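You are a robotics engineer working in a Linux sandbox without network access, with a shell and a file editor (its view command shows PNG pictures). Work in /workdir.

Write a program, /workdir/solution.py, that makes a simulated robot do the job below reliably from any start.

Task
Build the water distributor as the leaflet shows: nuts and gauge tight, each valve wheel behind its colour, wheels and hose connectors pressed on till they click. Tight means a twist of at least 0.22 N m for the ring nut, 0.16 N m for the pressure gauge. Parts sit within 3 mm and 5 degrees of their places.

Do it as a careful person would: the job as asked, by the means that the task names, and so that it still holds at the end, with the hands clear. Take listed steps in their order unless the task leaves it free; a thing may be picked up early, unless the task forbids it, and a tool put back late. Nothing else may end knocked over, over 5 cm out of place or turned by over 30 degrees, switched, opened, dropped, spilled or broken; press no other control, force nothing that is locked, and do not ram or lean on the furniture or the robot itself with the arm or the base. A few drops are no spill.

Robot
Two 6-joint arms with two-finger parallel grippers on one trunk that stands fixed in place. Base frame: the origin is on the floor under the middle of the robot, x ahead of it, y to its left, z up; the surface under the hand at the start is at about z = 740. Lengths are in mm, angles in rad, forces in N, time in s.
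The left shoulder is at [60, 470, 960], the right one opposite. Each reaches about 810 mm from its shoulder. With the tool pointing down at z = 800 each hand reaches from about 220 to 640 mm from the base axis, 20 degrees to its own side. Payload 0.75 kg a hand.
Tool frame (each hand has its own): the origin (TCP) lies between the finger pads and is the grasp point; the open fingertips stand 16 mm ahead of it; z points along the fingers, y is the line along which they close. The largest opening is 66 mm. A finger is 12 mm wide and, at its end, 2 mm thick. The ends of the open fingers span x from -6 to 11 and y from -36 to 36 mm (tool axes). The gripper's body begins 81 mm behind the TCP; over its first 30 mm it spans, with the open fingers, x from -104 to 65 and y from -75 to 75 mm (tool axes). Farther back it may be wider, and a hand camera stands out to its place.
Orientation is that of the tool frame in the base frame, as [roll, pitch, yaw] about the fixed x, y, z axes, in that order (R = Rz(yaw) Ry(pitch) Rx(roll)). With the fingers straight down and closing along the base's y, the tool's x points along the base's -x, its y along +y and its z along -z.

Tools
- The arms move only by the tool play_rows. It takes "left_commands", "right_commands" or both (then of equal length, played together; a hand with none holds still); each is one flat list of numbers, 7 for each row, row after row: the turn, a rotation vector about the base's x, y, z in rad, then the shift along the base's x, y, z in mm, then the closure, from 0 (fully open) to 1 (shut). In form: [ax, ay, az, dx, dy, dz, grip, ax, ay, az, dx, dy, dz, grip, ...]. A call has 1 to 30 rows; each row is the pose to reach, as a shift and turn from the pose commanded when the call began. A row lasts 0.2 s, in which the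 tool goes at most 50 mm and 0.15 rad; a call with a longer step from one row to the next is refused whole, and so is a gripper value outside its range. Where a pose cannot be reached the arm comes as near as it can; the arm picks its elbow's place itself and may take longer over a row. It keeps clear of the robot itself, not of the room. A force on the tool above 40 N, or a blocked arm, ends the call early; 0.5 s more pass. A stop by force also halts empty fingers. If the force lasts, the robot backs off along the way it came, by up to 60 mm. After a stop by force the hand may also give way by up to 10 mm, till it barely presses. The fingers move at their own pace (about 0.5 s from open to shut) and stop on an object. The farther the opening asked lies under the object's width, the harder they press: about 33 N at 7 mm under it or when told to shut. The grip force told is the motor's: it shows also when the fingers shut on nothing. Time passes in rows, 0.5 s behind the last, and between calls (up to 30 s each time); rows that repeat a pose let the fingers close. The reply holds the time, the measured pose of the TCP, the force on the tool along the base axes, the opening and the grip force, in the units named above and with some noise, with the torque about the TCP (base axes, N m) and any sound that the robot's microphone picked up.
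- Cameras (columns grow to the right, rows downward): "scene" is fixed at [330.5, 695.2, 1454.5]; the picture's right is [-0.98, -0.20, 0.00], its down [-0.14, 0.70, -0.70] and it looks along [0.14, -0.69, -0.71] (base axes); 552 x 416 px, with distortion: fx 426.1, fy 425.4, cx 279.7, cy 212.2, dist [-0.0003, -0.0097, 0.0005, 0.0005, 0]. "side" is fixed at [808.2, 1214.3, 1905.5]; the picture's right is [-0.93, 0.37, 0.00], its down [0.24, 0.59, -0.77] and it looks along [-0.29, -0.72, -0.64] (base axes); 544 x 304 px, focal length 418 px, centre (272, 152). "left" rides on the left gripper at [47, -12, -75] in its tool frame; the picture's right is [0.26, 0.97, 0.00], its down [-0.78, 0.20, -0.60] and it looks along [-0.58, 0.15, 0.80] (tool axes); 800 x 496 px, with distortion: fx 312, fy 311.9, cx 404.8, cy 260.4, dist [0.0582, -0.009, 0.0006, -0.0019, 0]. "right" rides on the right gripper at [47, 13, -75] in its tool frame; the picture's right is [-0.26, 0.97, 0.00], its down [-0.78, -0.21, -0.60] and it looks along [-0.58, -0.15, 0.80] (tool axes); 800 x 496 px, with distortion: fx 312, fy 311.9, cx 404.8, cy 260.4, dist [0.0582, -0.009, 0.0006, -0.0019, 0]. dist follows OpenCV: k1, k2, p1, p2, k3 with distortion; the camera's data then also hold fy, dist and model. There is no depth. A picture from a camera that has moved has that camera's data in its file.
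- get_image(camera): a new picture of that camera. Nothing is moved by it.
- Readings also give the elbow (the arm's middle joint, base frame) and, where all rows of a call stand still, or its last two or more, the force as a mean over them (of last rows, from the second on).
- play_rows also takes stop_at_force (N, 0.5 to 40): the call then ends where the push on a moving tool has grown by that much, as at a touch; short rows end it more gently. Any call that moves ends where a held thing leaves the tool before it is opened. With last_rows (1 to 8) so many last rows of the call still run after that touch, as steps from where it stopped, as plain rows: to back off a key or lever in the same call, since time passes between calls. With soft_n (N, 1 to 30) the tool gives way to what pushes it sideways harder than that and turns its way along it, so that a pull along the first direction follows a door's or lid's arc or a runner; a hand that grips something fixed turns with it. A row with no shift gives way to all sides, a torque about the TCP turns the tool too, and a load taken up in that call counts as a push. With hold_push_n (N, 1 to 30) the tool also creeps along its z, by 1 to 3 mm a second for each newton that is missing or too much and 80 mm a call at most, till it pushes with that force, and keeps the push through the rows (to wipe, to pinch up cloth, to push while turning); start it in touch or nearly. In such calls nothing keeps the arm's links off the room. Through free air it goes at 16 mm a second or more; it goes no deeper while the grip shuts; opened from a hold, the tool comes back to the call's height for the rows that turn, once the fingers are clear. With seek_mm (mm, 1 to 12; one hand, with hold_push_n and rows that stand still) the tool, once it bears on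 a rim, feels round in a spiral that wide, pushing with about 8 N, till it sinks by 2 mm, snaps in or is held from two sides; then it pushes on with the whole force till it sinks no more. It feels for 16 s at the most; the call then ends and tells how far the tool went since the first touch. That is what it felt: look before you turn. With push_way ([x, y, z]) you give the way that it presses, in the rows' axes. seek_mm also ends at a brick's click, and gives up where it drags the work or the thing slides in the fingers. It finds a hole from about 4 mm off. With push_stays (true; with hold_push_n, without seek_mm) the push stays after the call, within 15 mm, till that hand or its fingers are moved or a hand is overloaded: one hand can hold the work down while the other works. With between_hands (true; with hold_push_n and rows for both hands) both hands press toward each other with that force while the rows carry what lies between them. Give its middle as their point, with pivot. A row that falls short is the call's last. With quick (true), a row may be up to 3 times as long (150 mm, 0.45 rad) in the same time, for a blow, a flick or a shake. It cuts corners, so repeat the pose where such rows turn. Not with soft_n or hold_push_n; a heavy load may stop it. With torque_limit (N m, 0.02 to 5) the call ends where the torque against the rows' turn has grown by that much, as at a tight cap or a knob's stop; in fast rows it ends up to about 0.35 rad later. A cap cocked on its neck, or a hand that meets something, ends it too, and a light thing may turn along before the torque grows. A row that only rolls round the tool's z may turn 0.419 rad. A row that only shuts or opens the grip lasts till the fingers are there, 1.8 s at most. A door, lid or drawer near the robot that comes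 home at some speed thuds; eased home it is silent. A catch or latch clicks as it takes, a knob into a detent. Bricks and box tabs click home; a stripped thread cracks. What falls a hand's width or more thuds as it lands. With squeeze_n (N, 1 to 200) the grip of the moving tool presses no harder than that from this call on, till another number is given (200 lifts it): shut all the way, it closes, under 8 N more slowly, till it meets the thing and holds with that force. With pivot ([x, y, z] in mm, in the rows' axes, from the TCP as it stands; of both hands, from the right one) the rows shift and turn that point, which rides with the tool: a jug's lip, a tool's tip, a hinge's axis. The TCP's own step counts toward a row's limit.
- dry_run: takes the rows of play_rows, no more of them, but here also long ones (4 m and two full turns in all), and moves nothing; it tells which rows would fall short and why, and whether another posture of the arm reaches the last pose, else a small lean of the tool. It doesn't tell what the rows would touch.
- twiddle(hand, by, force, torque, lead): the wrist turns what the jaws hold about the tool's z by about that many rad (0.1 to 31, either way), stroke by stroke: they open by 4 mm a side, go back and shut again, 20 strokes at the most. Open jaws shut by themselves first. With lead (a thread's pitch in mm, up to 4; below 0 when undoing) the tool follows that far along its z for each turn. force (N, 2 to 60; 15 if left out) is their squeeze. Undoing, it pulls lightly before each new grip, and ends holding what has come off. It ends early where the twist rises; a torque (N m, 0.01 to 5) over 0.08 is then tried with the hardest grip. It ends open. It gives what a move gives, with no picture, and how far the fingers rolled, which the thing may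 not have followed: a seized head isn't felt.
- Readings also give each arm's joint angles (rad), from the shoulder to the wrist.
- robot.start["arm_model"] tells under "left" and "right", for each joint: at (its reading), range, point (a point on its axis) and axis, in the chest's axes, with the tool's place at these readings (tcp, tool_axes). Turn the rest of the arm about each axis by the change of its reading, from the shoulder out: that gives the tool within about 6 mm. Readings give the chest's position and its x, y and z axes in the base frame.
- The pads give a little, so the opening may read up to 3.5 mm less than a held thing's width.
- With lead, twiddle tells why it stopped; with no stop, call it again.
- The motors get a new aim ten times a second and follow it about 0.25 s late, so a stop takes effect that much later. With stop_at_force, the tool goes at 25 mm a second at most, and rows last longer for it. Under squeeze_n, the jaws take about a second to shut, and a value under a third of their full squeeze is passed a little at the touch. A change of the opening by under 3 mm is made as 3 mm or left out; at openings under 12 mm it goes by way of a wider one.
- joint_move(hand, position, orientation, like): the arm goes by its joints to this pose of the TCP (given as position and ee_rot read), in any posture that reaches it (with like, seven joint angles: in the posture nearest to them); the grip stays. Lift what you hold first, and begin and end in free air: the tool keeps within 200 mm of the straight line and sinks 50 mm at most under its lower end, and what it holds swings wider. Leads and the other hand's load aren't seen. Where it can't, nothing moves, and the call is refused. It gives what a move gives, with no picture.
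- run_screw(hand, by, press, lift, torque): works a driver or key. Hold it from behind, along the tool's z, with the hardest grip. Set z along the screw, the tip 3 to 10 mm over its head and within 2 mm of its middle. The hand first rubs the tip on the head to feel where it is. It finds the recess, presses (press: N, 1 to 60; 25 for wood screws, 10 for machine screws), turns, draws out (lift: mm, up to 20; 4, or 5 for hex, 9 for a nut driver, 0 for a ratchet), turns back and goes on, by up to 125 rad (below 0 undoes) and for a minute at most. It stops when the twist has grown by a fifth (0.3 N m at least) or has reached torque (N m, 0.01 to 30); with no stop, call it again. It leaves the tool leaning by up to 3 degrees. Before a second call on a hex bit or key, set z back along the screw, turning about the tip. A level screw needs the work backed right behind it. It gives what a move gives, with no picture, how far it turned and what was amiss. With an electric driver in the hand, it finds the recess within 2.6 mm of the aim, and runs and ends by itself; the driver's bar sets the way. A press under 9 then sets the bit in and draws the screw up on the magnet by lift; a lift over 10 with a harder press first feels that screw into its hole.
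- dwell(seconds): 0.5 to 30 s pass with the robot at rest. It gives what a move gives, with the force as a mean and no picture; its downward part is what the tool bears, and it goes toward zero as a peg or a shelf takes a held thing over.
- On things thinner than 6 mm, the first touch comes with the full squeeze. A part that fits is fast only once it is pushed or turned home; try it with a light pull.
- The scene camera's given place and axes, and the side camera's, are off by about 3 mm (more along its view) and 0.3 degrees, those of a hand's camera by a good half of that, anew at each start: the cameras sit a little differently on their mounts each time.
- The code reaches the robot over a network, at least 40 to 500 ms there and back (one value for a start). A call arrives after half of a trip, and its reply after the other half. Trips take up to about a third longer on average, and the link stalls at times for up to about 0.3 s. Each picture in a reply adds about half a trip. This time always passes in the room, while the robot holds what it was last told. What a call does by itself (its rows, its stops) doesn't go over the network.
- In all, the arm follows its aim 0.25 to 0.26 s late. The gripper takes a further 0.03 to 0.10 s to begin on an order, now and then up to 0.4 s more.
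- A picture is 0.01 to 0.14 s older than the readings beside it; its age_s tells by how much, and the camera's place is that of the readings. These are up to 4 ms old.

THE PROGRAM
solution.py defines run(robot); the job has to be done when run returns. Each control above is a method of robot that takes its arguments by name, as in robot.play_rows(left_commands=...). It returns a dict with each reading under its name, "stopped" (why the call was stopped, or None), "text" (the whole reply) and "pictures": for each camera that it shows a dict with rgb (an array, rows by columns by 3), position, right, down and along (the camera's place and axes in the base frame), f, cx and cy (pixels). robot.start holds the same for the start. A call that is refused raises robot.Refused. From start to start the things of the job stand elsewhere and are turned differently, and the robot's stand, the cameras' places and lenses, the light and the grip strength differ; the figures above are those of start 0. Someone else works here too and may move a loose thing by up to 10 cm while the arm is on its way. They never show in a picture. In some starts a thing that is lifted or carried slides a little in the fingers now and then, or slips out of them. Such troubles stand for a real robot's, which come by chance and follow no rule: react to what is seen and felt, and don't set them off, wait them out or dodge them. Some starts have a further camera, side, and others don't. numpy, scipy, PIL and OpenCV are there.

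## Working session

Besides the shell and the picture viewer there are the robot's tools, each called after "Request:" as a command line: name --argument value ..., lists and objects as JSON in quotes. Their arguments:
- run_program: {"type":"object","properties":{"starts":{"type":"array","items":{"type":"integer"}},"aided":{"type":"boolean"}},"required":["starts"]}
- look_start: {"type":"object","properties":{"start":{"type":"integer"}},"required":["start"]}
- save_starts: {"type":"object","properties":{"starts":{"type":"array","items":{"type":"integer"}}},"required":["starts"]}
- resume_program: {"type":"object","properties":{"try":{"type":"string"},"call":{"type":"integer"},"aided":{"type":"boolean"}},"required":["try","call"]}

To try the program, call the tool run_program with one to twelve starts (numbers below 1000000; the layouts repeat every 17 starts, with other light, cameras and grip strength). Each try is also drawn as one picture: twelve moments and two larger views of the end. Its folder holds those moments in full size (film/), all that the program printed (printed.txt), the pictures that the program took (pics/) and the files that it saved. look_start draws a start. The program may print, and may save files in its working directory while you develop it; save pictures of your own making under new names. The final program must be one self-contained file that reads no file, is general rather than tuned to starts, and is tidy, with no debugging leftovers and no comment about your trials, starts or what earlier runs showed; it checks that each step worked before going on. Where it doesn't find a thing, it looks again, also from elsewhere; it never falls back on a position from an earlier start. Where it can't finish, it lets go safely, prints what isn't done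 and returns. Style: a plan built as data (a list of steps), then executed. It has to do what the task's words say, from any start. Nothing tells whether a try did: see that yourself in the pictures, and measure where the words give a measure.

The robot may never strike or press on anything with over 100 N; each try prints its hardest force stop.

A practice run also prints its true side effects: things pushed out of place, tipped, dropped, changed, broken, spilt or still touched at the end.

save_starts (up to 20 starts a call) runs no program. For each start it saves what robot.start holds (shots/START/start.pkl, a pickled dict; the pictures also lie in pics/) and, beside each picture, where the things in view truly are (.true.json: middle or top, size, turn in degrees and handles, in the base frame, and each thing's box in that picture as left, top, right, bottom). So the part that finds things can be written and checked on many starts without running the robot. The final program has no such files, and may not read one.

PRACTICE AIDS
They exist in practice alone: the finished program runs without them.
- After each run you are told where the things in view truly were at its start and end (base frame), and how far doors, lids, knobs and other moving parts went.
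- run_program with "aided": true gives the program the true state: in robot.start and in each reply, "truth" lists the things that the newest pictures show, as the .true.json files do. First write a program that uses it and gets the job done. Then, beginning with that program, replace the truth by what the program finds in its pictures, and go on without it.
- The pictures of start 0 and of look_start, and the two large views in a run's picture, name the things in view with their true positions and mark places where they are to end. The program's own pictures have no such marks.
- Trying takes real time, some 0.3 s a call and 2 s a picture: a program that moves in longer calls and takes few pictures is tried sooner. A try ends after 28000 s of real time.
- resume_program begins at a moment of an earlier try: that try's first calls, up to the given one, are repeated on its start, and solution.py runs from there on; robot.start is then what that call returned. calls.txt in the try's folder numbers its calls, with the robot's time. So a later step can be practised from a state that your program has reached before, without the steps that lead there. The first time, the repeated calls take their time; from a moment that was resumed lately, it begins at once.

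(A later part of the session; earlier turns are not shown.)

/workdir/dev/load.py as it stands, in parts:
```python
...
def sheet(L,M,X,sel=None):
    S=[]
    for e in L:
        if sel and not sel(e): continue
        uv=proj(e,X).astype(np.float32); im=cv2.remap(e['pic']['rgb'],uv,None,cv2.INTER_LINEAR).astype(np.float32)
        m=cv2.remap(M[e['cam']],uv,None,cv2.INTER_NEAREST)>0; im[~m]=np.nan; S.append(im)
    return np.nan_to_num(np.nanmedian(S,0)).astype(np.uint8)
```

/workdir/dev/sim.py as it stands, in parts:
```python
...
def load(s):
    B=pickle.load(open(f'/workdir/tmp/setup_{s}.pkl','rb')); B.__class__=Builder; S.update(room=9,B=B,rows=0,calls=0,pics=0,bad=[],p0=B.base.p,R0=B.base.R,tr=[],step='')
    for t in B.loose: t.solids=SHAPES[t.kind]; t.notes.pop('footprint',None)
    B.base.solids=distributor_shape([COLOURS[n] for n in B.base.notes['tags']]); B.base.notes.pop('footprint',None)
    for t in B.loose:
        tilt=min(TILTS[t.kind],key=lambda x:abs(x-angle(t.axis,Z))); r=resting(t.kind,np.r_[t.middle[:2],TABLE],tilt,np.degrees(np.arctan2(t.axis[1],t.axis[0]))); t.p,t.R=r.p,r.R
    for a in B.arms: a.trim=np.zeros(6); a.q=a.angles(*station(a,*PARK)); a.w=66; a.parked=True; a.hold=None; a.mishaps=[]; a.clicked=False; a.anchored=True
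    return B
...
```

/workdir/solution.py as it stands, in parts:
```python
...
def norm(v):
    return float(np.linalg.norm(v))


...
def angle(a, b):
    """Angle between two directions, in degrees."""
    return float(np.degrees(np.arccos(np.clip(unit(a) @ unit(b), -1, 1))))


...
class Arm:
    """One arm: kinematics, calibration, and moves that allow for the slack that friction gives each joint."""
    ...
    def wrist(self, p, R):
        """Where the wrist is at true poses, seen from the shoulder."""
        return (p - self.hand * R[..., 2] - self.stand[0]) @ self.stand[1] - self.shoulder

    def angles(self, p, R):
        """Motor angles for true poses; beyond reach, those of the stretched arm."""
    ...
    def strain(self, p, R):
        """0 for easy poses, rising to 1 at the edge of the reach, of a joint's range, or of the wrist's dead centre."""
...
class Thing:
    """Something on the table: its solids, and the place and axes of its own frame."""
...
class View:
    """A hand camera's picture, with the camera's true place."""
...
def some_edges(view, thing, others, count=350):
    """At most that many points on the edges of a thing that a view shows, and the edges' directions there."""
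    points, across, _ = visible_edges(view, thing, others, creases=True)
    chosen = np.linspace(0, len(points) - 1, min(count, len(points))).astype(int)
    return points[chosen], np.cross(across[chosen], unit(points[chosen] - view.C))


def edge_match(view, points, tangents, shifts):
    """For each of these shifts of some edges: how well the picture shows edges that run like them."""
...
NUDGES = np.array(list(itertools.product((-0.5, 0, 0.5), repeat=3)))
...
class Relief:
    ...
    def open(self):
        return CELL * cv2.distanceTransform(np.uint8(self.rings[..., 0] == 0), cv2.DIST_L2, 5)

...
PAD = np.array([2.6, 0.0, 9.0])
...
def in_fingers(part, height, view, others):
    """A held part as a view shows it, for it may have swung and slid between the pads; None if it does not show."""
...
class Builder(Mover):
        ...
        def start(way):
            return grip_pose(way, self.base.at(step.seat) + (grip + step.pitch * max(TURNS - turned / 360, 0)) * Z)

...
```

View /workdir/tmp/sheet.png

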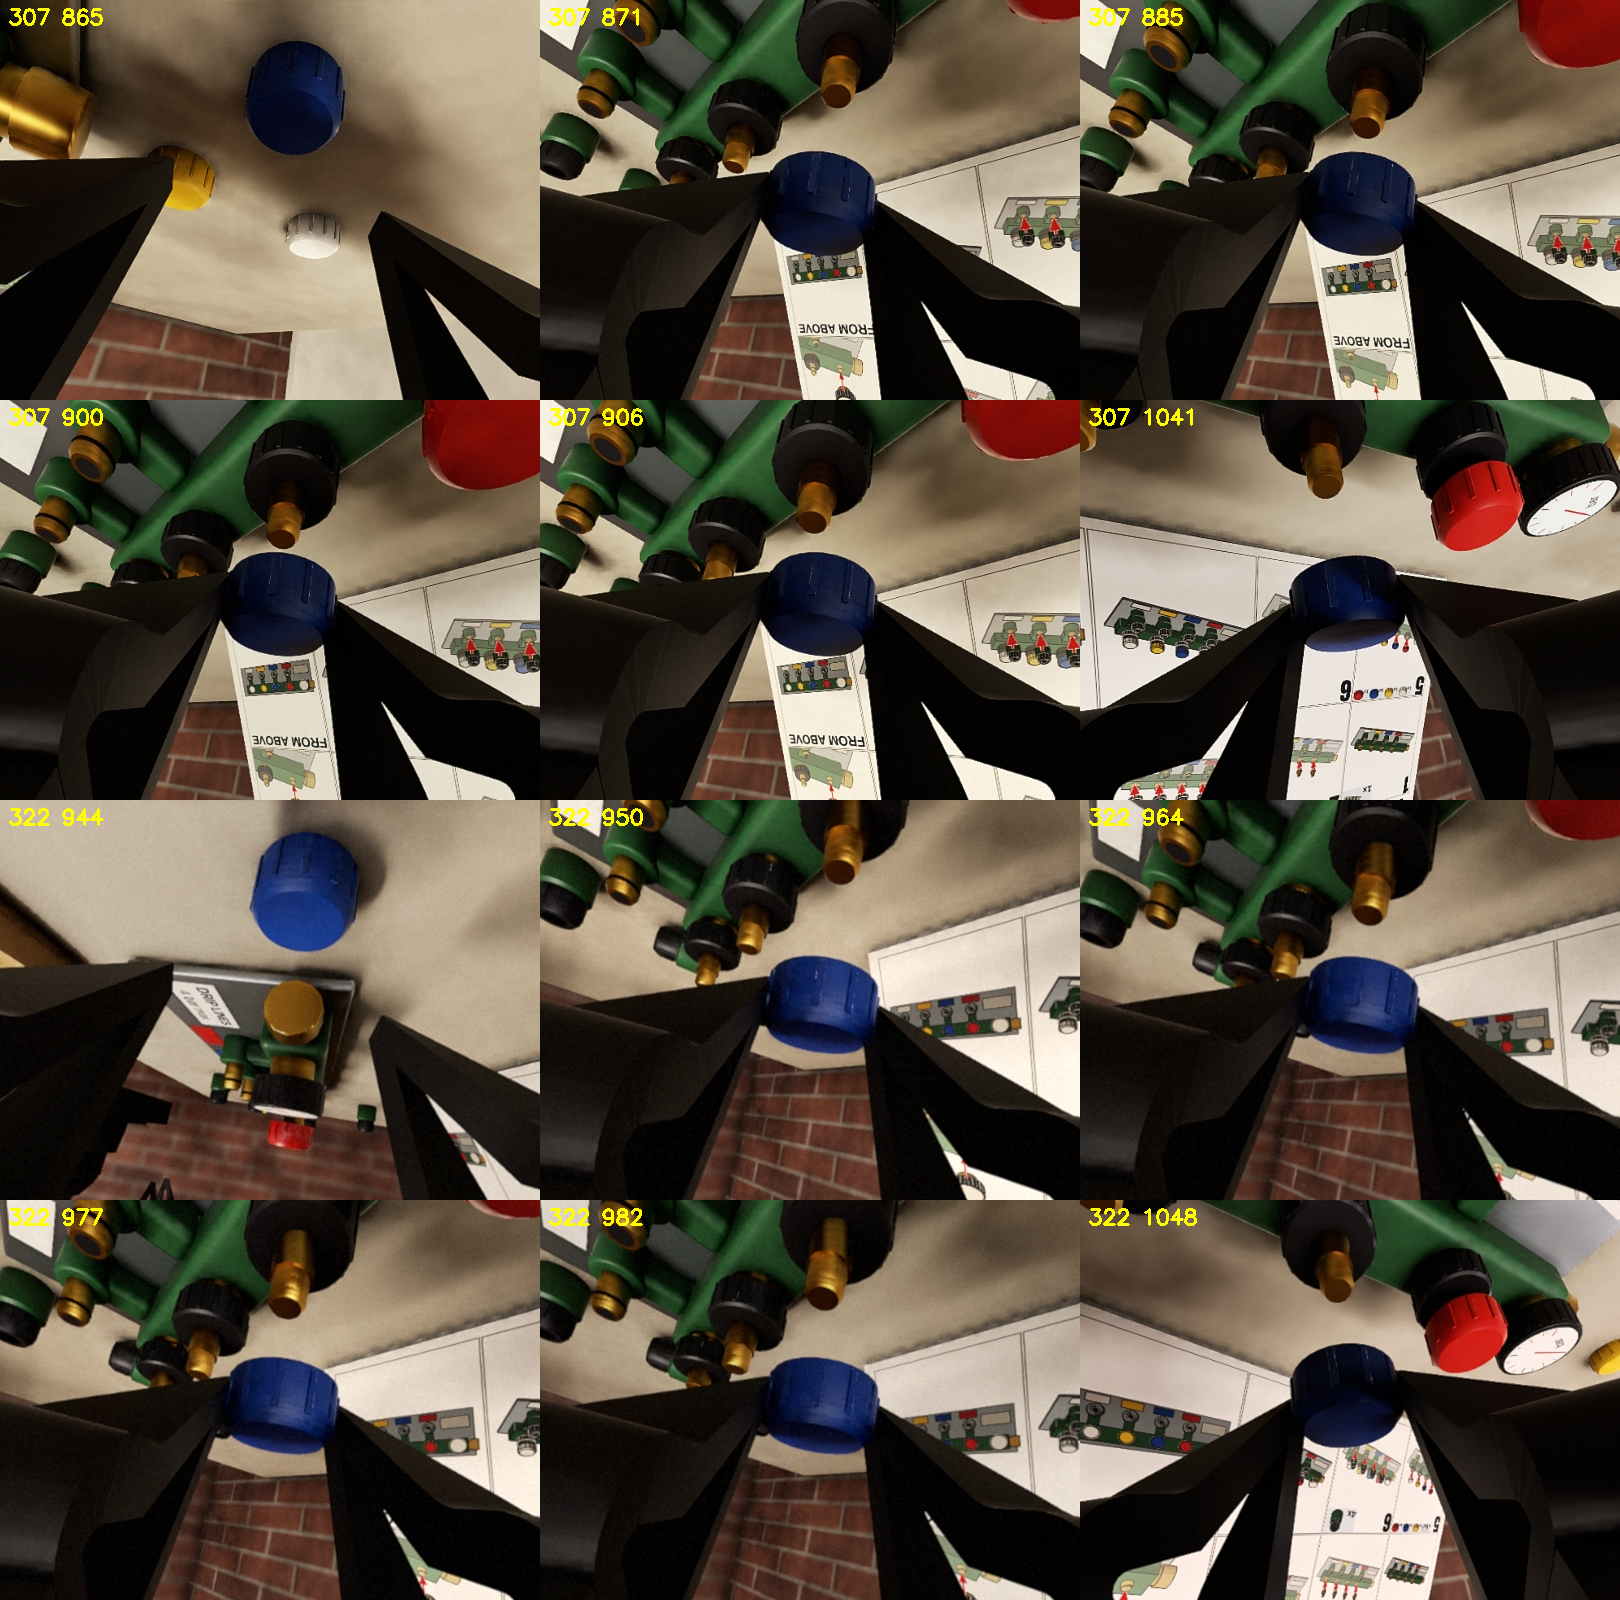

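```bash
cd /workdir && cat runs/056_start307/pics/871_left.json; echo; grep -n "class View" -A32 src/20_view.py; grep -n "^def stances" -A32 src/45_route.py; grep -n "^def usable" -A10 src/45_route.py; grep -n "^HOP\|^NO_WAY\|^HOVER" src/*.py; grep -n "^def onward" -A22 src/45_route.py; sed -n 1,30p dev/fake.py
```

```text
{"position": [471.0, 68.0, 916.0], "right": [0.5474, 0.8219, -0.1578], "down": [0.3708, -0.0692, 0.9262], "along": [0.7502, -0.5655, -0.3426], "f": 312.0, "cx": 404.8, "cy": 260.4, "fy": 311.9, "dist": [0.0582, -0.009, 0.0006, -0.0019, 0], "model": "radial", "age_s": 0.073}
19:class View:
20-    """A hand camera's picture, with the camera's true place."""
21-
22-    def __init__(self, arm, picture):
23-        self.arm, self.rgb, self.width = arm, picture["rgb"], arm.width
24-        self.K = np.array([[picture["f"], 0, picture["cx"]], [0, picture.get("fy", picture["f"]), picture["cy"]], [0, 0, 1.0]])
25-        self.dist = np.array(picture.get("dist", np.zeros(5)), float)
26-        self.q = arm.motors()
27-        p, R = arm.chain(self.q)[:2]
28-        axes = Rotation.from_matrix(np.array([picture[k] for k in ("right", "down", "along")]).T).as_matrix()
29-        self.seat = R.T @ (picture["position"] - p), R.T @ axes
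30-        self.locate()
31-        self.free = self.clear(4)
32-
33-    def locate(self):
34-        arm = self.arm
35-        self.p, self.tool = arm.place(self.q)
36-        self.C = self.p + self.tool @ (self.seat[0] + arm.mount[3:])
37-        self.R = self.tool @ turn(arm.mount[:3]) @ self.seat[1]
38-
39-    @functools.cached_property
40-    def stuff(self):
41-        """What each pixel shows, at half size."""
42-        return stuff_of(cv2.GaussianBlur(self.rgb, (0, 0), 0.9)[::2, ::2] / self.arm.tint)
43-
44-    @functools.cached_property
45-    def grain(self):
46-        """The undistorted picture's edges: their strength, and its shares along the rows and along the diagonal."""
47-        smooth = np.sqrt(cv2.GaussianBlur(cv2.undistort(self.rgb, self.K, self.dist).astype(np.float32), (0, 0), 0.6))
48-        dx, dy = (cv2.Sobel(smooth, -1, k, 1 - k, ksize=1) for k in (1, 0))
49-        free = cv2.erode(cv2.undistort(np.uint8(self.free), self.K, self.dist), np.ones((5, 5)))
50-        return np.stack([dot(dx, dx) + dot(dy, dy), dot(dx, dx) - dot(dy, dy), 2 * dot(dx, dy)], -1) * free[..., None] / 2
51-
32:def stances(arms, point, width, relief, headings=HEADINGS, cant=0, gap=GAP):
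33-    """For each arm, heading and lean: what it costs to have the fingers around a point. Poses of mishaps cost more."""
34-    found = np.zeros((len(arms), len(headings), len(LEANS)), STANCE)
35-    found["point"], found["opening"], found["rest"], found["cost"] = point, width + gap, -1, np.inf
36-    found["heading"], found["lean"], found["slant"], found["cant"] = headings[:, None], LEANS, LEANS, cant
37-    p, R = grip_pose(found[0])
38-    raised = (p + R @ PAD - point)[..., 2]
39-    for k, arm in enumerate(arms):
40-        strain = np.maximum(arm.strain(p, R), arm.strain(p + HOVER * Z, R))
41-        ok = (strain < 0.93) & (raised < 4)
42-        room = relief.clearance(p[ok], R[ok], hand_points(width, width + gap))
43-        found["arm"][k] = k
44-        found["cost"][k][ok] = np.where(room > 3, 2 * strain[ok] ** 2 + 6 * strain[ok] ** 6 + (7 / np.maximum(room, 3)) ** 2, np.inf)
45-        for place, axes in arm.mishaps:
46-            found["cost"][k] += (norm((place - point)[:2]) < 25) * (1 + 2 * np.exp(-4 * ((R - axes) ** 2).sum((-1, -2))))
47-    found["cost"] += (LEANS / 55) ** 2 + (cant / 16) ** 2
48-    return found
49-
50-
51-def usable(found):
52-    found = found[np.isfinite(found["cost"])]
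53-    found["total"] = found["cost"]
54-    return found
55-
56-
57-def grasps(arms, part, relief):
58-    """The ways to take a part where it rests. Their slant is the tool's lean against the part's own axis.
59-
60-    A lying part may be taken a little askew or from one side, for the pads turn it as they shut.
61-    """
62-    tilt, foot = angle(part.axis, Z), np.degrees(np.arctan2(-part.axis[1], -part.axis[0]))
63-    if not 20 < tilt < 160:
64-        found = stances(arms, part.at(grip_height(part.kind, tilt) * Z), GRIPS[part.kind].width, relief)
51:def usable(found):
52-    found = found[np.isfinite(found["cost"])]
53-    found["total"] = found["cost"]
54-    return found
55-
56-
57-def grasps(arms, part, relief):
58-    """The ways to take a part where it rests. Their slant is the tool's lean against the part's own axis.
59-
60-    A lying part may be taken a little askew or from one side, for the pads turn it as they shut.
61-    """
src/45_route.py:7:HOVER = 50.0
src/45_route.py:9:HOP = 2.5
src/45_route.py:10:NO_WAY = 60.0
103:def onward(places, arm, slant):
104-    """What each place costs from here on, for a part that this arm holds at this slant. The table takes it a little askew."""
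105-    off = np.abs((places["slant"] - slant + 180) % 360 - 180)
106-    fits = off <= np.where(places["rest"] < 0, 2.6, 8.6)
107-    return np.where((places["arm"] == arm) & (fits | (places["rest"] >= 0)), places["total"] + off ** 2 / 32 + NO_WAY * ~fits, np.inf)
108-
109-
110-def worth(ways, places):
111-    """What each way to take a part costs, with the best of the places that it leads to."""
112-    keys, index = np.unique(np.c_[ways["arm"], ways["slant"]], axis=0, return_inverse=True)
113-    return ways["cost"] + np.array([onward(places, *key).min(initial=np.inf) for key in keys])[index.ravel()]
114-
115-
116-def relays(ends, stops):
117-    """The ends and the stops on the table, each with the cost of the best way from there to an end."""
118-    stops["relay"], stops["total"] = True, np.inf
119-    for _ in range(3):
120-        best = np.full(stops["rest"].max(initial=0) + 1, np.inf)
121-        np.minimum.at(best, stops["rest"], worth(stops, np.r_[ends, stops]))
122-        stops["total"] = stops["cost"] + HOP + best[stops["rest"]]
123-    return np.r_[ends, stops]
from lib import *
class FakeRobot:
    def __init__(s,start): s.start=start
def old_views(run):
    st=pickle.load(open(run+'/start.pkl','rb')); rb=FakeRobot(st); state=dict(st)
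    arms=[Arm(rb,s,state) for s in('left','right')]; V=[]
    for e in pickle.load(open(run+'/log.pkl','rb')):
        if e['cam'] in('left','right'):
            state.update(e['read']); V.append(View(arms[e['cam']=='right'],e['pic'])); V[-1].truth=e.get('truth'); V[-1].tag=e.get('tag')
    return arms,V
def stat_masks(arms,V):
    M={}
    for a in arms:
        g=np.array([cv2.cvtColor(v.rgb,cv2.COLOR_RGB2GRAY) for v in V if v.arm is a and v.width>60])
        M[a.side]=~cv2.dilate((np.percentile(g,85,axis=0)<60).astype(np.uint8),np.ones((9,9))).astype(bool)
    View.clear=lambda s,m=0:M[s.arm.side]
def cal_views(run):
    arms,V=old_views(run)
    for a,(o,m) in zip(arms,pickle.load(open(run+'/cal.pkl','rb'))): a.offsets,a.mount=o,m
    for v in V: v.locate()
    for a in arms: a.tint=table_tint([v for v in V if v.arm is a])
    return arms,V

PAL=np.array([(170,190,200),(0,120,220),(0,150,0),(0,0,0),(255,255,255),(0,0,255),(255,80,0),(0,255,255),(200,200,0),(150,150,255),(120,0,120),(60,60,60)],np.uint8)
def labels(v): return PAL[np.where(v.free[::2,::2],v.stuff,HIDDEN)][::-1,::-1]
sys.path.insert(0,'/workdir'); from mont import montage

def stream_(path):
    with open(path,'rb') as f:
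        while True:
```

```bash
cd /workdir && ls shots | head -30 | tr '\n' ' '; cat > tmp/lim.py <<'E'
import sys,json,pickle,glob,types
sys.path.insert(0,'/workdir')
from solution import *
np.set_printoptions(precision=3,suppress=True,linewidth=150)
st=pickle.load(open('shots/0/start.pkl','rb'))
rb=types.SimpleNamespace(start=st)
arms={s:Arm(rb,s,dict(st)) for s in('left','right')}
seat={s:View(a,st['pictures'][s]).seat for s,a in arms.items()}
print(arms['left'].limits.T, arms['left'].upper+arms['left'].fore)
for a in sys.argv[1:]:
    if '_' in a: r=a; continue
    f=glob.glob(f'runs/{r}/pics/{a}_*.json')[0]; side=f.split('_')[-1][:-5]; j=json.load(open(f)); arm=arms[side]
    Rc=Rotation.from_matrix(np.array([j[k] for k in('right','down','along')]).T).as_matrix()
    R=Rc@seat[side][1].T; p=np.array(j['position'])-R@seat[side][0]
    print(r,a,side,'tcp',p.round(0),'lean %.0f'%angle(R[:,2],-Z),'heading %.0f'%np.degrees(np.arctan2(R[1,2],R[0,2])))
    for z in (p[2],828,818):
        pp=np.r_[p[:2],z]; print('   z %.0f'%z,arm.angles(pp,R),'stretch %.0f'%norm(arm.wrist(pp,R)),'strain %.2f'%arm.strain(pp,R))
E
python3 tmp/lim.py 056_start307 850 871 885 900 1041 056_start322 928 950 964 977 1048
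```

```text
0 1 10 11 12 13 14 15 16 17 18 19 2 20 21 22 23 24 3 4 5 6 7 8 9 [[-3.054 -1.815  0.035 -3.054 -1.833 -3.054]
 [ 3.054  1.222  3.107  3.054  2.199  3.054]] 605.7995690387355
056_start307 850 left tcp [525.  83. 881.] lean 22 heading -49
   z 881 [ 0.672  0.715  1.13   0.086  0.914 -0.169] stretch 541 strain 0.00
   z 828 [ 0.672  0.786  1.186  0.096  0.788 -0.184] stretch 533 strain 0.00
   z 818 [ 0.672  0.801  1.192  0.098  0.767 -0.187] stretch 532 strain 0.00
056_start307 871 left tcp [536.  18. 879.] lean 34 heading -47
   z 879 [ 0.745  0.796  1.054  0.071  0.698 -0.094] stretch 551 strain 0.17
   z 828 [ 0.745  0.868  1.097  0.082  0.584 -0.109] stretch 545 strain 0.08
   z 818 [ 0.745  0.884  1.101  0.085  0.564 -0.112] stretch 545 strain 0.10
056_start307 885 left tcp [535.  23. 869.] lean 34 heading -47
   z 869 [ 0.742  0.799  1.081  0.071  0.679 -0.091] stretch 547 strain 0.11
   z 828 [ 0.742  0.858  1.112  0.081  0.589 -0.103] stretch 543 strain 0.04
   z 818 [ 0.742  0.874  1.116  0.083  0.568 -0.106] stretch 543 strain 0.09
056_start307 900 left tcp [531.  27. 869.] lean 34 heading -47
   z 869 [ 0.741  0.776  1.127  0.075  0.651 -0.093] stretch 541 strain 0.01
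   z 828 [ 0.741  0.836  1.157  0.085  0.561 -0.106] stretch 537 strain 0.11
   z 818 [ 0.741  0.853  1.161  0.088  0.541 -0.109] stretch 537 strain 0.16
056_start307 1041 right tcp [536.  13. 876.] lean 40 heading 45
   z 876 [0.793 0.842 1.02  0.001 0.585 0.013] stretch 555 strain 0.25
   z 828 [0.793 0.912 1.052 0.001 0.483 0.012] stretch 551 strain 0.32
   z 818 [0.793 0.929 1.055 0.001 0.464 0.012] stretch 551 strain 0.38
056_start322 928 left tcp [534.  33. 873.] lean 32 heading -43
   z 873 [ 0.744  0.78   1.09   0.005  0.722 -0.126] stretch 546 strain 0.10
   z 828 [ 0.744  0.843  1.127  0.006  0.621 -0.127] stretch 541 strain 0.01
   z 818 [ 0.744  0.859  1.132  0.006  0.6   -0.127] stretch 541 strain 0.00
056_start322 950 left tcp [538. -33. 874.] lean 40 heading -58
   z 874 [ 0.764  0.932  0.852  0.254  0.698 -0.501] stretch 574 strain 0.56
   z 828 [ 0.764  0.994  0.888  0.288  0.603 -0.544] stretch 570 strain 0.50
   z 818 [ 0.764  1.01   0.89   0.296  0.584 -0.554] stretch 570 strain 0.50
056_start322 964 left tcp [536. -28. 862.] lean 39 heading -59
   z 862 [ 0.758  0.926  0.9    0.281  0.666 -0.534] stretch 569 strain 0.48
   z 828 [ 0.758  0.975  0.923  0.31   0.597 -0.569] stretch 566 strain 0.44
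   z 818 [ 0.758  0.992  0.926  0.319  0.579 -0.58 ] stretch 566 strain 0.43
056_start322 977 left tcp [540. -31. 860.] lean 39 heading -59
   z 860 [ 0.757  0.958  0.844  0.274  0.693 -0.528] stretch 574 strain 0.58
   z 828 [ 0.757  1.003  0.866  0.299  0.628 -0.559] stretch 572 strain 0.54
   z 818 [ 0.757  1.019  0.869  0.307  0.61  -0.568] stretch 572 strain 0.53
056_start322 1048 right tcp [539. -32. 879.] lean 33 heading 44
   z 879 [ 0.735  0.774  1.09   0.031  0.698 -0.076] stretch 546 strain 0.09
   z 828 [ 0.735  0.846  1.133  0.036  0.582 -0.082] stretch 541 strain 0.05
   z 818 [ 0.735  0.863  1.137  0.037  0.562 -0.084] stretch 540 strain 0.11
```

```bash
cd /workdir && cat src/30_fit.py | sed -n 50,103p; grep -n "wheel" src/15_shapes.py src/45_route.py; grep -n "def follow_base" -A22 src/50_bench.py; grep -n "^def grip_pose" -A8 src/45_route.py; grep -n "^PAD\|^TIP" src/*.py; sed -n 1,40p dev/dabs.py
```

```text
        for width in np.geomspace(reach / 2, 0.5, 14):
            near = strength * np.exp(-0.5 * ((steps - (J @ x)[:, None]) / np.maximum(width, pixel)[:, None]) ** 2)
            weight = near.max(1) / np.maximum(pixel, 0.4) ** 2 / 4
            x = np.linalg.solve(J.T * weight @ J + stiffness, J.T * weight @ (near @ steps / (near.sum(1) + 1e-9)) - stiffness @ moved)
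        moved += x
        spin = turn(frame @ x[3:])
        thing.p, thing.R = middle + spin @ (thing.p - middle) + frame @ x[:3], spin @ thing.R
    return float(np.mean(near.max(1) > 0.3))


def some_edges(view, thing, others, count=350):
    """At most that many points on the edges of a thing that a view shows, and the edges' directions there."""
    points, across, _ = visible_edges(view, thing, others, creases=True)
    chosen = np.linspace(0, len(points) - 1, min(count, len(points))).astype(int)
    return points[chosen], np.cross(across[chosen], unit(points[chosen] - view.C))


def edge_match(view, points, tangents, shifts):
    """For each of these shifts of some edges: how well the picture shows edges that run like them."""
    if len(points) < 12:
        return np.zeros(shifts.shape[:-1])
    lens = view.R @ view.K.T
    places, runs = (points - view.C) @ lens, tangents @ lens
    run = runs[:, :2] - places[:, :2] * runs[:, 2:] / places[:, 2:]
    twice = np.float32(2 * np.arctan2(run[:, 1], run[:, 0]))
    u, v, depth = np.float32(places.T)[:, None] + np.float32(shifts.reshape(-1, 3) @ lens).T[..., None]
    grain = cv2.remap(view.grain, u / depth, v / depth, cv2.INTER_LINEAR)
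    along = grain[..., 1] * np.cos(twice) + grain[..., 2] * np.sin(twice)
    sharp = np.maximum(np.sqrt(np.abs(grain[..., 0] - along)) - np.sqrt(np.abs(grain[..., 0] + along)), 0)
    return (sharp / (sharp + 1.5)).mean(1).reshape(shifts.shape[:-1])


def summit(match, axes, spreads):
    """The middle and the height of the best peak in a table of matches; those far out, by these spreads, count a little less."""
    grids = np.meshgrid(*axes, indexing="ij")
    rated = match * (1 - 0.03 * sum(np.log1p((grid / spread) ** 2) for grid, spread in zip(grids, spreads))) + 1e-9
    peaks = ndimage.label(rated >= 0.95 * rated.max(), np.ones((3,) * len(axes)))[0]
    weights = (rated - 0.94 * rated.max()) * (peaks == peaks.flat[rated.argmax()])
    return [np.average(grid, weights=weights) for grid in grids], float(match.flat[rated.argmax()])


def locate(thing, view, others, reach, yaws):
    """The level shift and turn of a thing that a view bears out best: its place and axes, and the match (None if it is not in view)."""
    points, tangents = some_edges(view, thing, others)
    if len(points) < 40:
        return thing.p, thing.R, None
    middle, steps = np.average(points, 0, dot(points - view.C, points - view.C) ** -1), np.arange(-reach, reach + 0.1, 0.5)
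    shifts = steps[:, None, None] * X + steps[:, None] * Y
    match = np.array([edge_match(view, middle + (points - middle) @ spin.T, tangents @ spin.T, shifts) for spin in map(turn, rad(yaws)[:, None] * Z)])
    (yaw, x, y), best = summit(match, (yaws, steps, steps), (max(max(yaws), 1) / 6, 1.5, 1.5))
    spin = turn(rad(yaw) * Z)
    return middle + [x, y, 0] + spin @ (thing.p - middle), spin @ thing.R, best


src/15_shapes.py:99:def wheel_shape(stuff):
src/15_shapes.py:115:    **{f"{name} wheel": wheel_shape(stuff) for name, stuff in COLOURS.items()},
src/45_route.py:13:         **{f"{name} wheel": Grip(10.5, 33, 6.5) for name in COLOURS}}
132:    def follow_base(self, view):
133-        """Follow small shifts of the distributor, as far as a view from nearby shows it."""
134-        whole, others = self.whole()
135-        p, R, match = locate(whole, view, others, 8, np.arange(-3, 3.1, 0.3))
136-        if match is not None and match < 0.27:
137-            raise Trouble("the distributor is not where it was")
138-        self.move_base(p, R)
139-
140-    def evidence(self, step, view):
141-        """By how much a view shows a step's part on its seat better than it shows what the part would cover."""
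142-        part, (whole, others) = self.seated[step], self.whole()
143-        part.p, part.R = self.base.at(step.seat), np.eye(3)
144-        points, tangents = some_edges(view, whole, [thing for thing in others if thing is not part], count=9999)
145-        covered = cast([part], view.C, unit(points - view.C))[0] < np.linalg.norm(points - view.C, axis=1) - 2
146-        shifts = np.moveaxis(np.mgrid[-1.5:1.6:0.5, -1.5:1.6:0.5, -1:min(step.lip - 1, 14)], 0, -1)
147-        there = edge_match(view, *some_edges(view, part, self.things(part)), shifts).max()
148-        bare = edge_match(view, points[covered], tangents[covered], shifts[:, :, :3]).max()
149-        return there and there - (bare or 0.3)
150-
151-    def missing(self):
152-        return [kind for kind, count in STOCK.items() if sum(thing.kind == kind for thing in self.things()) < count]
153-
154-    def take_stock(self, views):
23:def grip_pose(way, point=None):
24-    """The tool's pose with its pads at the way's point or another, or just so much higher that its open tips clear the table."""
25-    R = tool(way["heading"], way["lean"], way["cant"])
26-    p = (way["point"] if point is None else point) - R @ PAD
27-    tips = (R[..., 2, :] @ TIP.T).min(-1) - np.abs(R[..., 2, 1]) * way["opening"] / 2
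28-    p[..., 2] = np.maximum(p[..., 2], TABLE + 2 - tips)
29-    return p, R
30-
31-
src/45_route.py:3:PAD = np.array([2.6, 0.0, 9.0])
src/45_route.py:4:TIP = box((-3, 8), (0,), (16,))
"""dabs.py KIND RUNPREFIX..: foot heights of the dabs in engage"""
import sys,re,glob
for pre in sys.argv[2:]:
  for f in sorted(glob.glob(f'/workdir/runs/{pre}*/out.txt')):
    on=False; out=[]
    for l in open(f):
        if '> engage' in l: on=sys.argv[1] in l; cur=[]
        elif on and ('< engage' in l or '! engage' in l): on=False; out.append(' '.join(cur[2:]))
        elif on:
            m=re.search(r'[LR](\d+) seat\[\s*(\S+)\s+(\S+)\s+(\S+?)\s*\]',l)
            if m: cur.append(('' if m[1]=='7' else '~')+'%.1f'%float(m[4]))
    print(f.split('/')[3],' | '.join(out))
```

```bash
cd /workdir && python3 dev/dabs.py wheel 052 054 048 | cut -c1-260; cat > tmp/wh.py <<'E'
import sys,json,pickle,glob,types
sys.path.insert(0,'/workdir')
from solution import *
np.set_printoptions(precision=2,suppress=True,linewidth=150)
st=pickle.load(open('shots/0/start.pkl','rb'))
rb=types.SimpleNamespace(start=st)
arms={s:Arm(rb,s,dict(st)) for s in('left','right')}
seat={s:View(a,st['pictures'][s]).seat for s,a in arms.items()}
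ims=[]
for a in sys.argv[1:]:
    if '_' in a: r=a; continue
    f=glob.glob(f'runs/{r}/pics/{a}_*.json')[0]; side=f.split('_')[-1][:-5]; j=json.load(open(f)); arm=arms[side]
    Rc=Rotation.from_matrix(np.array([j[k] for k in('right','down','along')]).T).as_matrix()
    R=Rc@seat[side][1].T; p=np.array(j['position'])-R@seat[side][0]
    q=arm.angles(p,R); arm.motors=lambda q=q:q; arm.state[side+'_width']=33
    j['rgb']=cv2.imread(f[:-4]+'png')[...,::-1].copy(); j['position']=np.array(j['position'])
    v=View(arm,j)
    kind='blue wheel'
    for d in ([0,0,0],[3,0,0],[-3,0,0]):
        part=Thing(kind,p+R@(PAD+d)-10.5*Z,np.eye(3))
        s=in_fingers(part,10.5,v,[])
        if s is None: print(r,a,'none'); continue
        m=edge_match(v,*some_edges(v,s,[]),NUDGES).max()
        print(r,a,side,d,'foot in tool',R.T@(s.p-p),'axis',s.axis,'match %.2f'%m)
        if not any(d): keep=s
    im=cv2.resize((255*(j['rgb'][100:300,300:510,::-1]/255.)**.55).astype(np.uint8),None,fx=2.5,fy=2.5)
    pts=some_edges(v,keep,[],200)[0]
    uv=cv2.projectPoints((pts-v.C)@v.R,np.zeros(3),np.zeros(3),v.K,v.dist)[0][:,0]
    for u in (uv+.5-[300,100])*2.5: cv2.circle(im,tuple(int(x) for x in u),1,(0,255,255),-1)
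    ims.append(im)
cv2.imwrite('tmp/sheet.png',np.hstack(ims))
E
python3 tmp/wh.py 056_start307 871 1041 056_start322 950
```

```text
052_start200 4.9 | 10.1 8.7 ~1.6 | 5.6 | 5.4
052_start201 9.6 9.9 10.2 10.3 10.2 7.6 ~1.5 | 10.7 9.9 10.7 10.6 10.7 6.6 ~1.6 | 2.7 | 5.9
052_start202 10.5 9.8 8.8 ~2.0 | 5.7 | 9.2 ~1.9 | 10.4 9.6 10.7 9.9 10.6 10.6 10.7 7.5 ~1.8
052_start203 10.3 3.9 | 10.2 10.2 10.1 9.9 8.9 ~1.4 | 8.9 ~1.9 | 4.2
052_start204 8.9 ~1.6 | 10.3 10.8 5.9 | 10.9 9.9 10.5 9.6 ~9.5 6.5 ~1.9 | 9.1 ~2.3
052_start205 4.5 | 10.9 11.2 5.7 | 10.9 4.4 | 5.0
054_start206 9.9 8.5 ~1.3 | 4.5 | 3.8 | 6.2 ~0.9
054_start207 5.4 | 10.1 10.3 9.4 ~2.0 | 8.5 ~1.4 | 11.1 11.0 6.9 ~2.2
054_start208 9.6 10.7 4.9 | 5.0 | 10.7 6.8 ~1.5 | 10.6 9.4 ~9.2 ~10.6 10.8 10.6 10.8 7.2 ~2.3
054_start209 3.1 | 10.2 8.8 ~3.0 | 3.2 | 9.7 10.2 10.2 10.2 10.4 7.0 ~1.8
054_start211 8.9 ~1.8 | 4.6 | 1.7 | 8.8 ~1.8
054_start215 3.7 | 4.9 | 10.3 4.9 | 11.7 11.7 9.9 ~2.8
048_start104 5.2 | 9.5 ~9.4 3.7
048_start105 9.5 ~2.2 | 9.5 ~2.0 | 9.0 ~2.6 | 10.5 10.3 3.7
048_start109 5.2 | 10.2 10.8 10.8 6.5 ~1.9 | 9.8 9.0 ~1.3 | 8.7 ~8.7 10.1 9.9 6.3 ~1.0
048_start112 5.1 | 11.3 10.4 6.3 ~2.5 | 2.9 | 4.5
048_start12 8.6 ~1.7 | 10.3 5.9 ~1.6 | 9.3 ~1.8 | 10.8 4.7
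048_start15 4.1 | 9.0 ~8.6 6.9 ~1.2 | 9.0 ~1.4 | 6.3 ~1.4
056_start307 871 left [0, 0, 0] foot in tool [ 8.03 -0.32 17.63] axis [-0.02  0.02  1.  ] match 0.60
056_start307 871 left [3, 0, 0] foot in tool [ 8.34 -0.34 17.18] axis [-0.02  0.02  1.  ] match 0.60
056_start307 871 left [-3, 0, 0] foot in tool [ 7.96 -0.32 17.73] axis [-0.02  0.02  1.  ] match 0.60
056_start307 1041 right [0, 0, 0] foot in tool [10.55 -1.1  16.76] axis [0. 0. 1.] match 0.65
056_start307 1041 right [3, 0, 0] foot in tool [10.89 -1.08 16.16] axis [0.01 0.01 1.  ] match 0.65
056_start307 1041 right [-3, 0, 0] foot in tool [10.55 -1.12 16.7 ] axis [0. 0. 1.] match 0.65
056_start322 950 left [0, 0, 0] foot in tool [ 8.93 -0.92 16.51] axis [ 0. -0.  1.] match 0.53
056_start322 950 left [3, 0, 0] foot in tool [ 9.46 -0.97 15.27] axis [ 0.   -0.01  1.  ] match 0.54
056_start322 950 left [-3, 0, 0] foot in tool [ 9.1  -1.04 15.95] axis [ 0. -0.  1.] match 0.54
```

View /workdir/tmp/sheet.png

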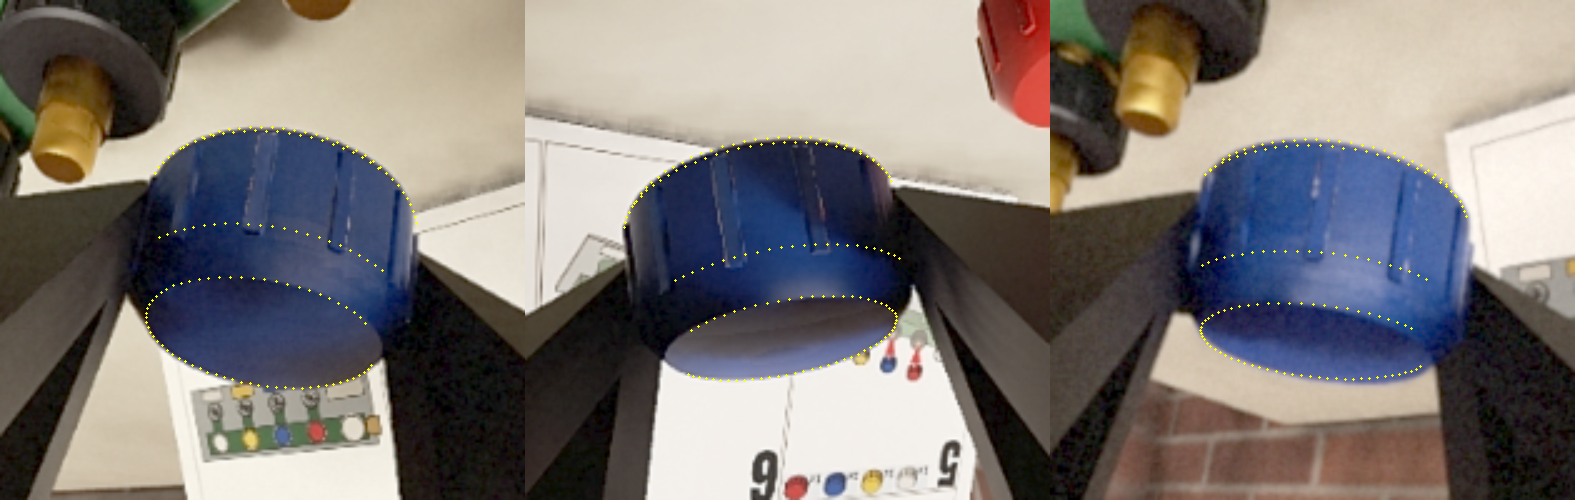

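```bash
cd /workdir && grep -A14 "> engage.*blue wheel" runs/052_start201/out.txt | cut -c1-200; grep -A14 "> engage.*white wheel" runs/052_start202/out.txt | cut -c1-200;  grep -A14 "> engage.*white wheel" runs/054_start208/out.txt | cut -c1-200; grep -n "seat\[" -B12 dev/tracing.py | head -40
```

```text
 > engage L blue wheel 300.00
  > find_lip L blue wheel 300.00
   . 1572 L7 seat[-1.4 -0.7 15.2] h-60.0 l31.9 F [-1.  1.  2.] T [0.06 0.08 0.  ] w32.2 
   . 1575 L7 seat[ 0.9 -0.4 18.4] h-60.0 l32.2 F [ 1. -2.  3.] T [0.09 0.08 0.02] w32.2 
  < find_lip 821.00
  . 1577 L7 seat[ 0.8 -0.3 10.7] h-60.1 l32.3 F [-2.  4.  8.] T [0.25 0.16 0.01] w32.2 
  . 1579 L7 seat[-0.1  0.3  9.9] h-59.9 l32.0 F [-2.  2.  7.] T [0.18 0.22 0.02] w32.2 
  . 1581 L7 seat[ 0.1 -3.4 10.7] h-59.9 l32.5 F [ 0. -0.  5.] T [0.12 0.1  0.07] w32.2 
  . 1583 L7 seat[-2.5 -0.4 10.6] h-59.9 l32.3 F [-4.  5.  6.] T [ 0.13  0.04 -0.01] w32.2 
  . 1586 L7 seat[ 2.9 -0.3 10.7] h-59.9 l32.7 F [ 2. -3.  6.] T [ 0.17  0.05 -0.08] w32.2 
  . 1588 L7 seat[-0.7  1.7  6.6] h-59.8 l32.1 F [-2.  2.  1.] T [0.   0.04 0.01] w32.2 
  . 1589 L3 seat[-0.6  1.3  1.6] h-60.0 l32.0 F [-2. -0. 13.] T [ 0.02 -0.09 -0.02] w32.2 
 < engage [477.7 -36.2 810.5]
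 > push L [476.2 -33.5 830.1] [3]
  . 1590 L2 seat[-0.4  0.9  1.6] h-59.9 l32.2 F [ 0.  1. 11.] T [-0.04 -0.04  0.07] w32.2 
 > engage R white wheel 30.00
  > find_lip R white wheel 30.00
   . 1859 R7 seat[ 0.2  0.1 16.7] h30.0 l16.4 F [-1. -1.  1.] T [ 0.02 -0.05  0.02] w32.1 
   . 1861 R7 seat[ 0.5  0.1 18.9] h29.9 l16.5 F [2. 1. 2.] T [-0.07  0.09 -0.03] w32.1 
  < find_lip 821.00
  . 1863 R7 seat[ 0.1  0.  10.4] h30.0 l16.7 F [-3. -2.  8.] T [-0.15  0.21 -0.01] w32.1 
  . 1865 R7 seat[-0.4  0.1  9.6] h30.1 l16.6 F [ 0. -0.  8.] T [-0.13  0.22 -0.06] w32.1 
  . 1867 R7 seat[ 2.3  0.3 10.7] h30.0 l16.9 F [-4. -2.  8.] T [-0.09  0.2   0.02] w32.1 
  . 1869 R7 seat[-0.3 -0.5  9.9] h30.0 l16.7 F [-1. -0.  6.] T [-0.07  0.19  0.  ] w32.1 
  . 1871 R7 seat[ 0.5  2.8 10.6] h29.6 l16.9 F [-2. -1.  8.] T [-0.1   0.18  0.  ] w32.1 
  . 1873 R7 seat[-1.8  2.5 10.6] h30.4 l16.9 F [-2. -0.  7.] T [-0.15  0.17 -0.05] w32.1 
  . 1875 R7 seat[ 1.6 -2.1 10.7] h29.8 l16.9 F [-6. -3.  7.] T [-0.02  0.09  0.08] w32.1 
  . 1877 R7 seat[-1.7 -0.7  7.5] h30.2 l16.8 F [2. 1. 2.] T [-0.01  0.08  0.  ] w32.1 
  . 1878 R3 seat[-1.5 -0.7  1.8] h30.3 l16.7 F [2. 1. 4.] T [ 0.06 -0.06  0.01] w32.1 
 < engage [ 559.4 -164.9  810.5]
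 > engage L white wheel 300.00
  > find_lip L white wheel 300.00
   . 1688 L7 seat[-0.7  0.2 15.6] h-60.0 l39.1 F [-0.  1.  1.] T [0.05 0.08 0.01] w33.0 
   . 1690 L7 seat[ 0.3  0.4 19.1] h-60.1 l39.5 F [ 0. -1.  2.] T [0.09 0.1  0.01] w33.0 
  < find_lip 821.00
  . 1692 L7 seat[-0.2 -0.2 10.6] h-60.0 l39.5 F [-1.  5.  7.] T [0.23 0.22 0.  ] w33.0 
  . 1694 L7 seat[-0.2  0.8  9.4] h-60.3 l39.5 F [-4.  4.  8.] T [ 0.18  0.25 -0.03] w33.0 
  . 1696 L3 seat[-0.   0.5  9.2] h-60.1 l39.8 F [-6.  6. 10.] T [ 0.09  0.01 -0.07] w33.0 
  . 1698 L8 seat[ 2.  -3.6 10.6] h-60.4 l40.2 F [-8.  6.  7.] T [ 0.06  0.08 -0.06] w33.0 
  . 1700 L7 seat[ 5.2 -0.6 10.8] h-59.8 l40.2 F [-0. -0.  5.] T [ 0.    0.13 -0.02] w33.0 
  . 1702 L7 seat[ 2.1 -0.9 10.6] h-60.0 l40.0 F [-6.  7.  6.] T [ 0.02  0.08 -0.04] w33.0 
  . 1704 L7 seat[-2.3 -3.2 10.8] h-60.3 l39.9 F [-3.  4.  6.] T [ 0.02  0.04 -0.04] w33.0 
  . 1706 L7 seat[-0.9  1.4  7.2] h-59.8 l39.9 F [-1.  0.  3.] T [-0.06  0.07  0.01] w33.0 
  . 1707 L3 seat[-0.8  1.3  2.3] h-59.8 l39.7 F [-5.  5.  6.] T [-0.13 -0.12  0.03] w33.0 
 < engage [533.2 -30.4 810.5]
```

```bash
cd /workdir && cat > dev/play.py <<'E'
"""capture radius per kind from traced runs"""
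import sys,re,glob,numpy as np,pickle
np.set_printoptions(precision=2,suppress=True,linewidth=170)
E={}
for pre in ('048','050','052','053','054'):
  for f in sorted(glob.glob(f'/workdir/runs/{pre}*/out.txt')):
    on=None
    for l in open(f):
        if '> engage' in l: on=[k for k in('insert','nut','gauge','wheel','connector') if k in l][0]; cur=[]; lipf=False; rounds=0
        elif not on: continue
        elif '> find_lip' in l: lipf=True; rounds+=1
        elif '< find_lip' in l: lipf=False
        elif '! engage' in l: on=None
        elif '< engage' in l: E.setdefault(on,[]).append((f.split('/')[3],rounds,cur)); on=None
        elif not lipf:
            m=re.search(r'([LR])(\d+) seat\[\s*(\S+)\s+(\S+)\s+(\S+?)\s*\] h(\S+) l(\S+)',l)
            if m and m[2] in '378': cur.append((m[2]!='3',*map(float,m.groups()[2:])))
pickle.dump(E,open('/workdir/tmp/dabs.pkl','wb'))
for k,es in E.items():
    n=[sum(c[0] for c in cur) for _,_,cur in es]
    hole=np.array([cur[-1][1:3] for *_,cur in es]); h=np.radians([cur[-1][4] for *_,cur in es])
    rt=np.c_[hole[:,0]*np.cos(h)+hole[:,1]*np.sin(h),-hole[:,0]*np.sin(h)+hole[:,1]*np.cos(h)]
    print(k,len(es),'dabs mean %.1f'%np.mean(n),'top',sorted(n)[-6:],'hole rad/tan mean',rt.mean(0),'sd',rt.std(0),'max %.1f'%np.hypot(*hole.T).max())
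    d=np.array([(np.hypot(c[1]-cur[-1][1],c[2]-cur[-1][2]),c[3]) for _,r,cur in es if r==1 for c in [c for c in cur if c[0]][:-1]])
    b=np.array([0,.4,.6,.8,1,1.2,1.4,1.6,1.8,2.1,2.5,3,9])
    print('   bins',b[1:]); print('   misses',np.histogram(d[:,0],b)[0])
    print('   z',np.array([np.median(d[(d[:,0]>=a)&(d[:,0]<c),1]) if ((d[:,0]>=a)&(d[:,0]<c)).any() else np.nan for a,c in zip(b,b[1:])]))
E
python3 dev/play.py
```

```text
insert 91 dabs mean 1.3 top [2, 2, 3, 3, 4, 5] hole rad/tan mean [0.27 0.05] sd [0.7 0.5] max 2.0
   bins [0.4 0.6 0.8 1.  1.2 1.4 1.6 1.8 2.1 2.5 3.  9. ]
   misses [1 1 4 0 1 0 0 0 1 3 7 9]
   z [13.8  13.3  13.75   nan 14.8    nan   nan   nan 15.1  14.9  15.   15.3 ]
nut 87 dabs mean 2.5 top [6, 6, 8, 12, 14, 27] hole rad/tan mean [-0.57  0.51] sd [0.62 0.51] max 2.4
   bins [0.4 0.6 0.8 1.  1.2 1.4 1.6 1.8 2.1 2.5 3.  9. ]
   misses [ 1  2  3  6 11  8 14 10  9  6  5  2]
   z [20.3  17.4  20.5  15.3  16.   14.7  19.55 15.35 16.2  15.55 15.3  15.65]
gauge 23 dabs mean 1.5 top [2, 2, 2, 2, 3, 3] hole rad/tan mean [-0.3   0.35] sd [0.36 0.57] max 1.3
   bins [0.4 0.6 0.8 1.  1.2 1.4 1.6 1.8 2.1 2.5 3.  9. ]
   misses [0 0 0 2 1 0 1 0 0 5 1 2]
   z [  nan   nan   nan  8.35  8.9    nan  9.4    nan   nan 10.    9.3   9.6 ]
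wheel 84 dabs mean 2.0 top [6, 6, 6, 6, 7, 8] hole rad/tan mean [-0.51 -0.05] sd [0.92 0.5 ] max 2.6
   bins [0.4 0.6 0.8 1.  1.2 1.4 1.6 1.8 2.1 2.5 3.  9. ]
   misses [ 0  0  1  2  3  5  3  7  5  5 12 41]
   z [  nan   nan  9.4   9.25  9.9  10.    9.6  10.3   9.8  10.4  10.4  10.5 ]
connector 95 dabs mean 1.1 top [1, 1, 2, 2, 2, 8] hole rad/tan mean [-0.2   0.08] sd [0.72 0.58] max 3.4
   bins [0.4 0.6 0.8 1.  1.2 1.4 1.6 1.8 2.1 2.5 3.  9. ]
   misses [0 0 1 0 0 1 0 0 0 1 1 6]
   z [  nan   nan 18.8    nan   nan 24.7    nan   nan   nan 24.8  24.8  24.85]
```

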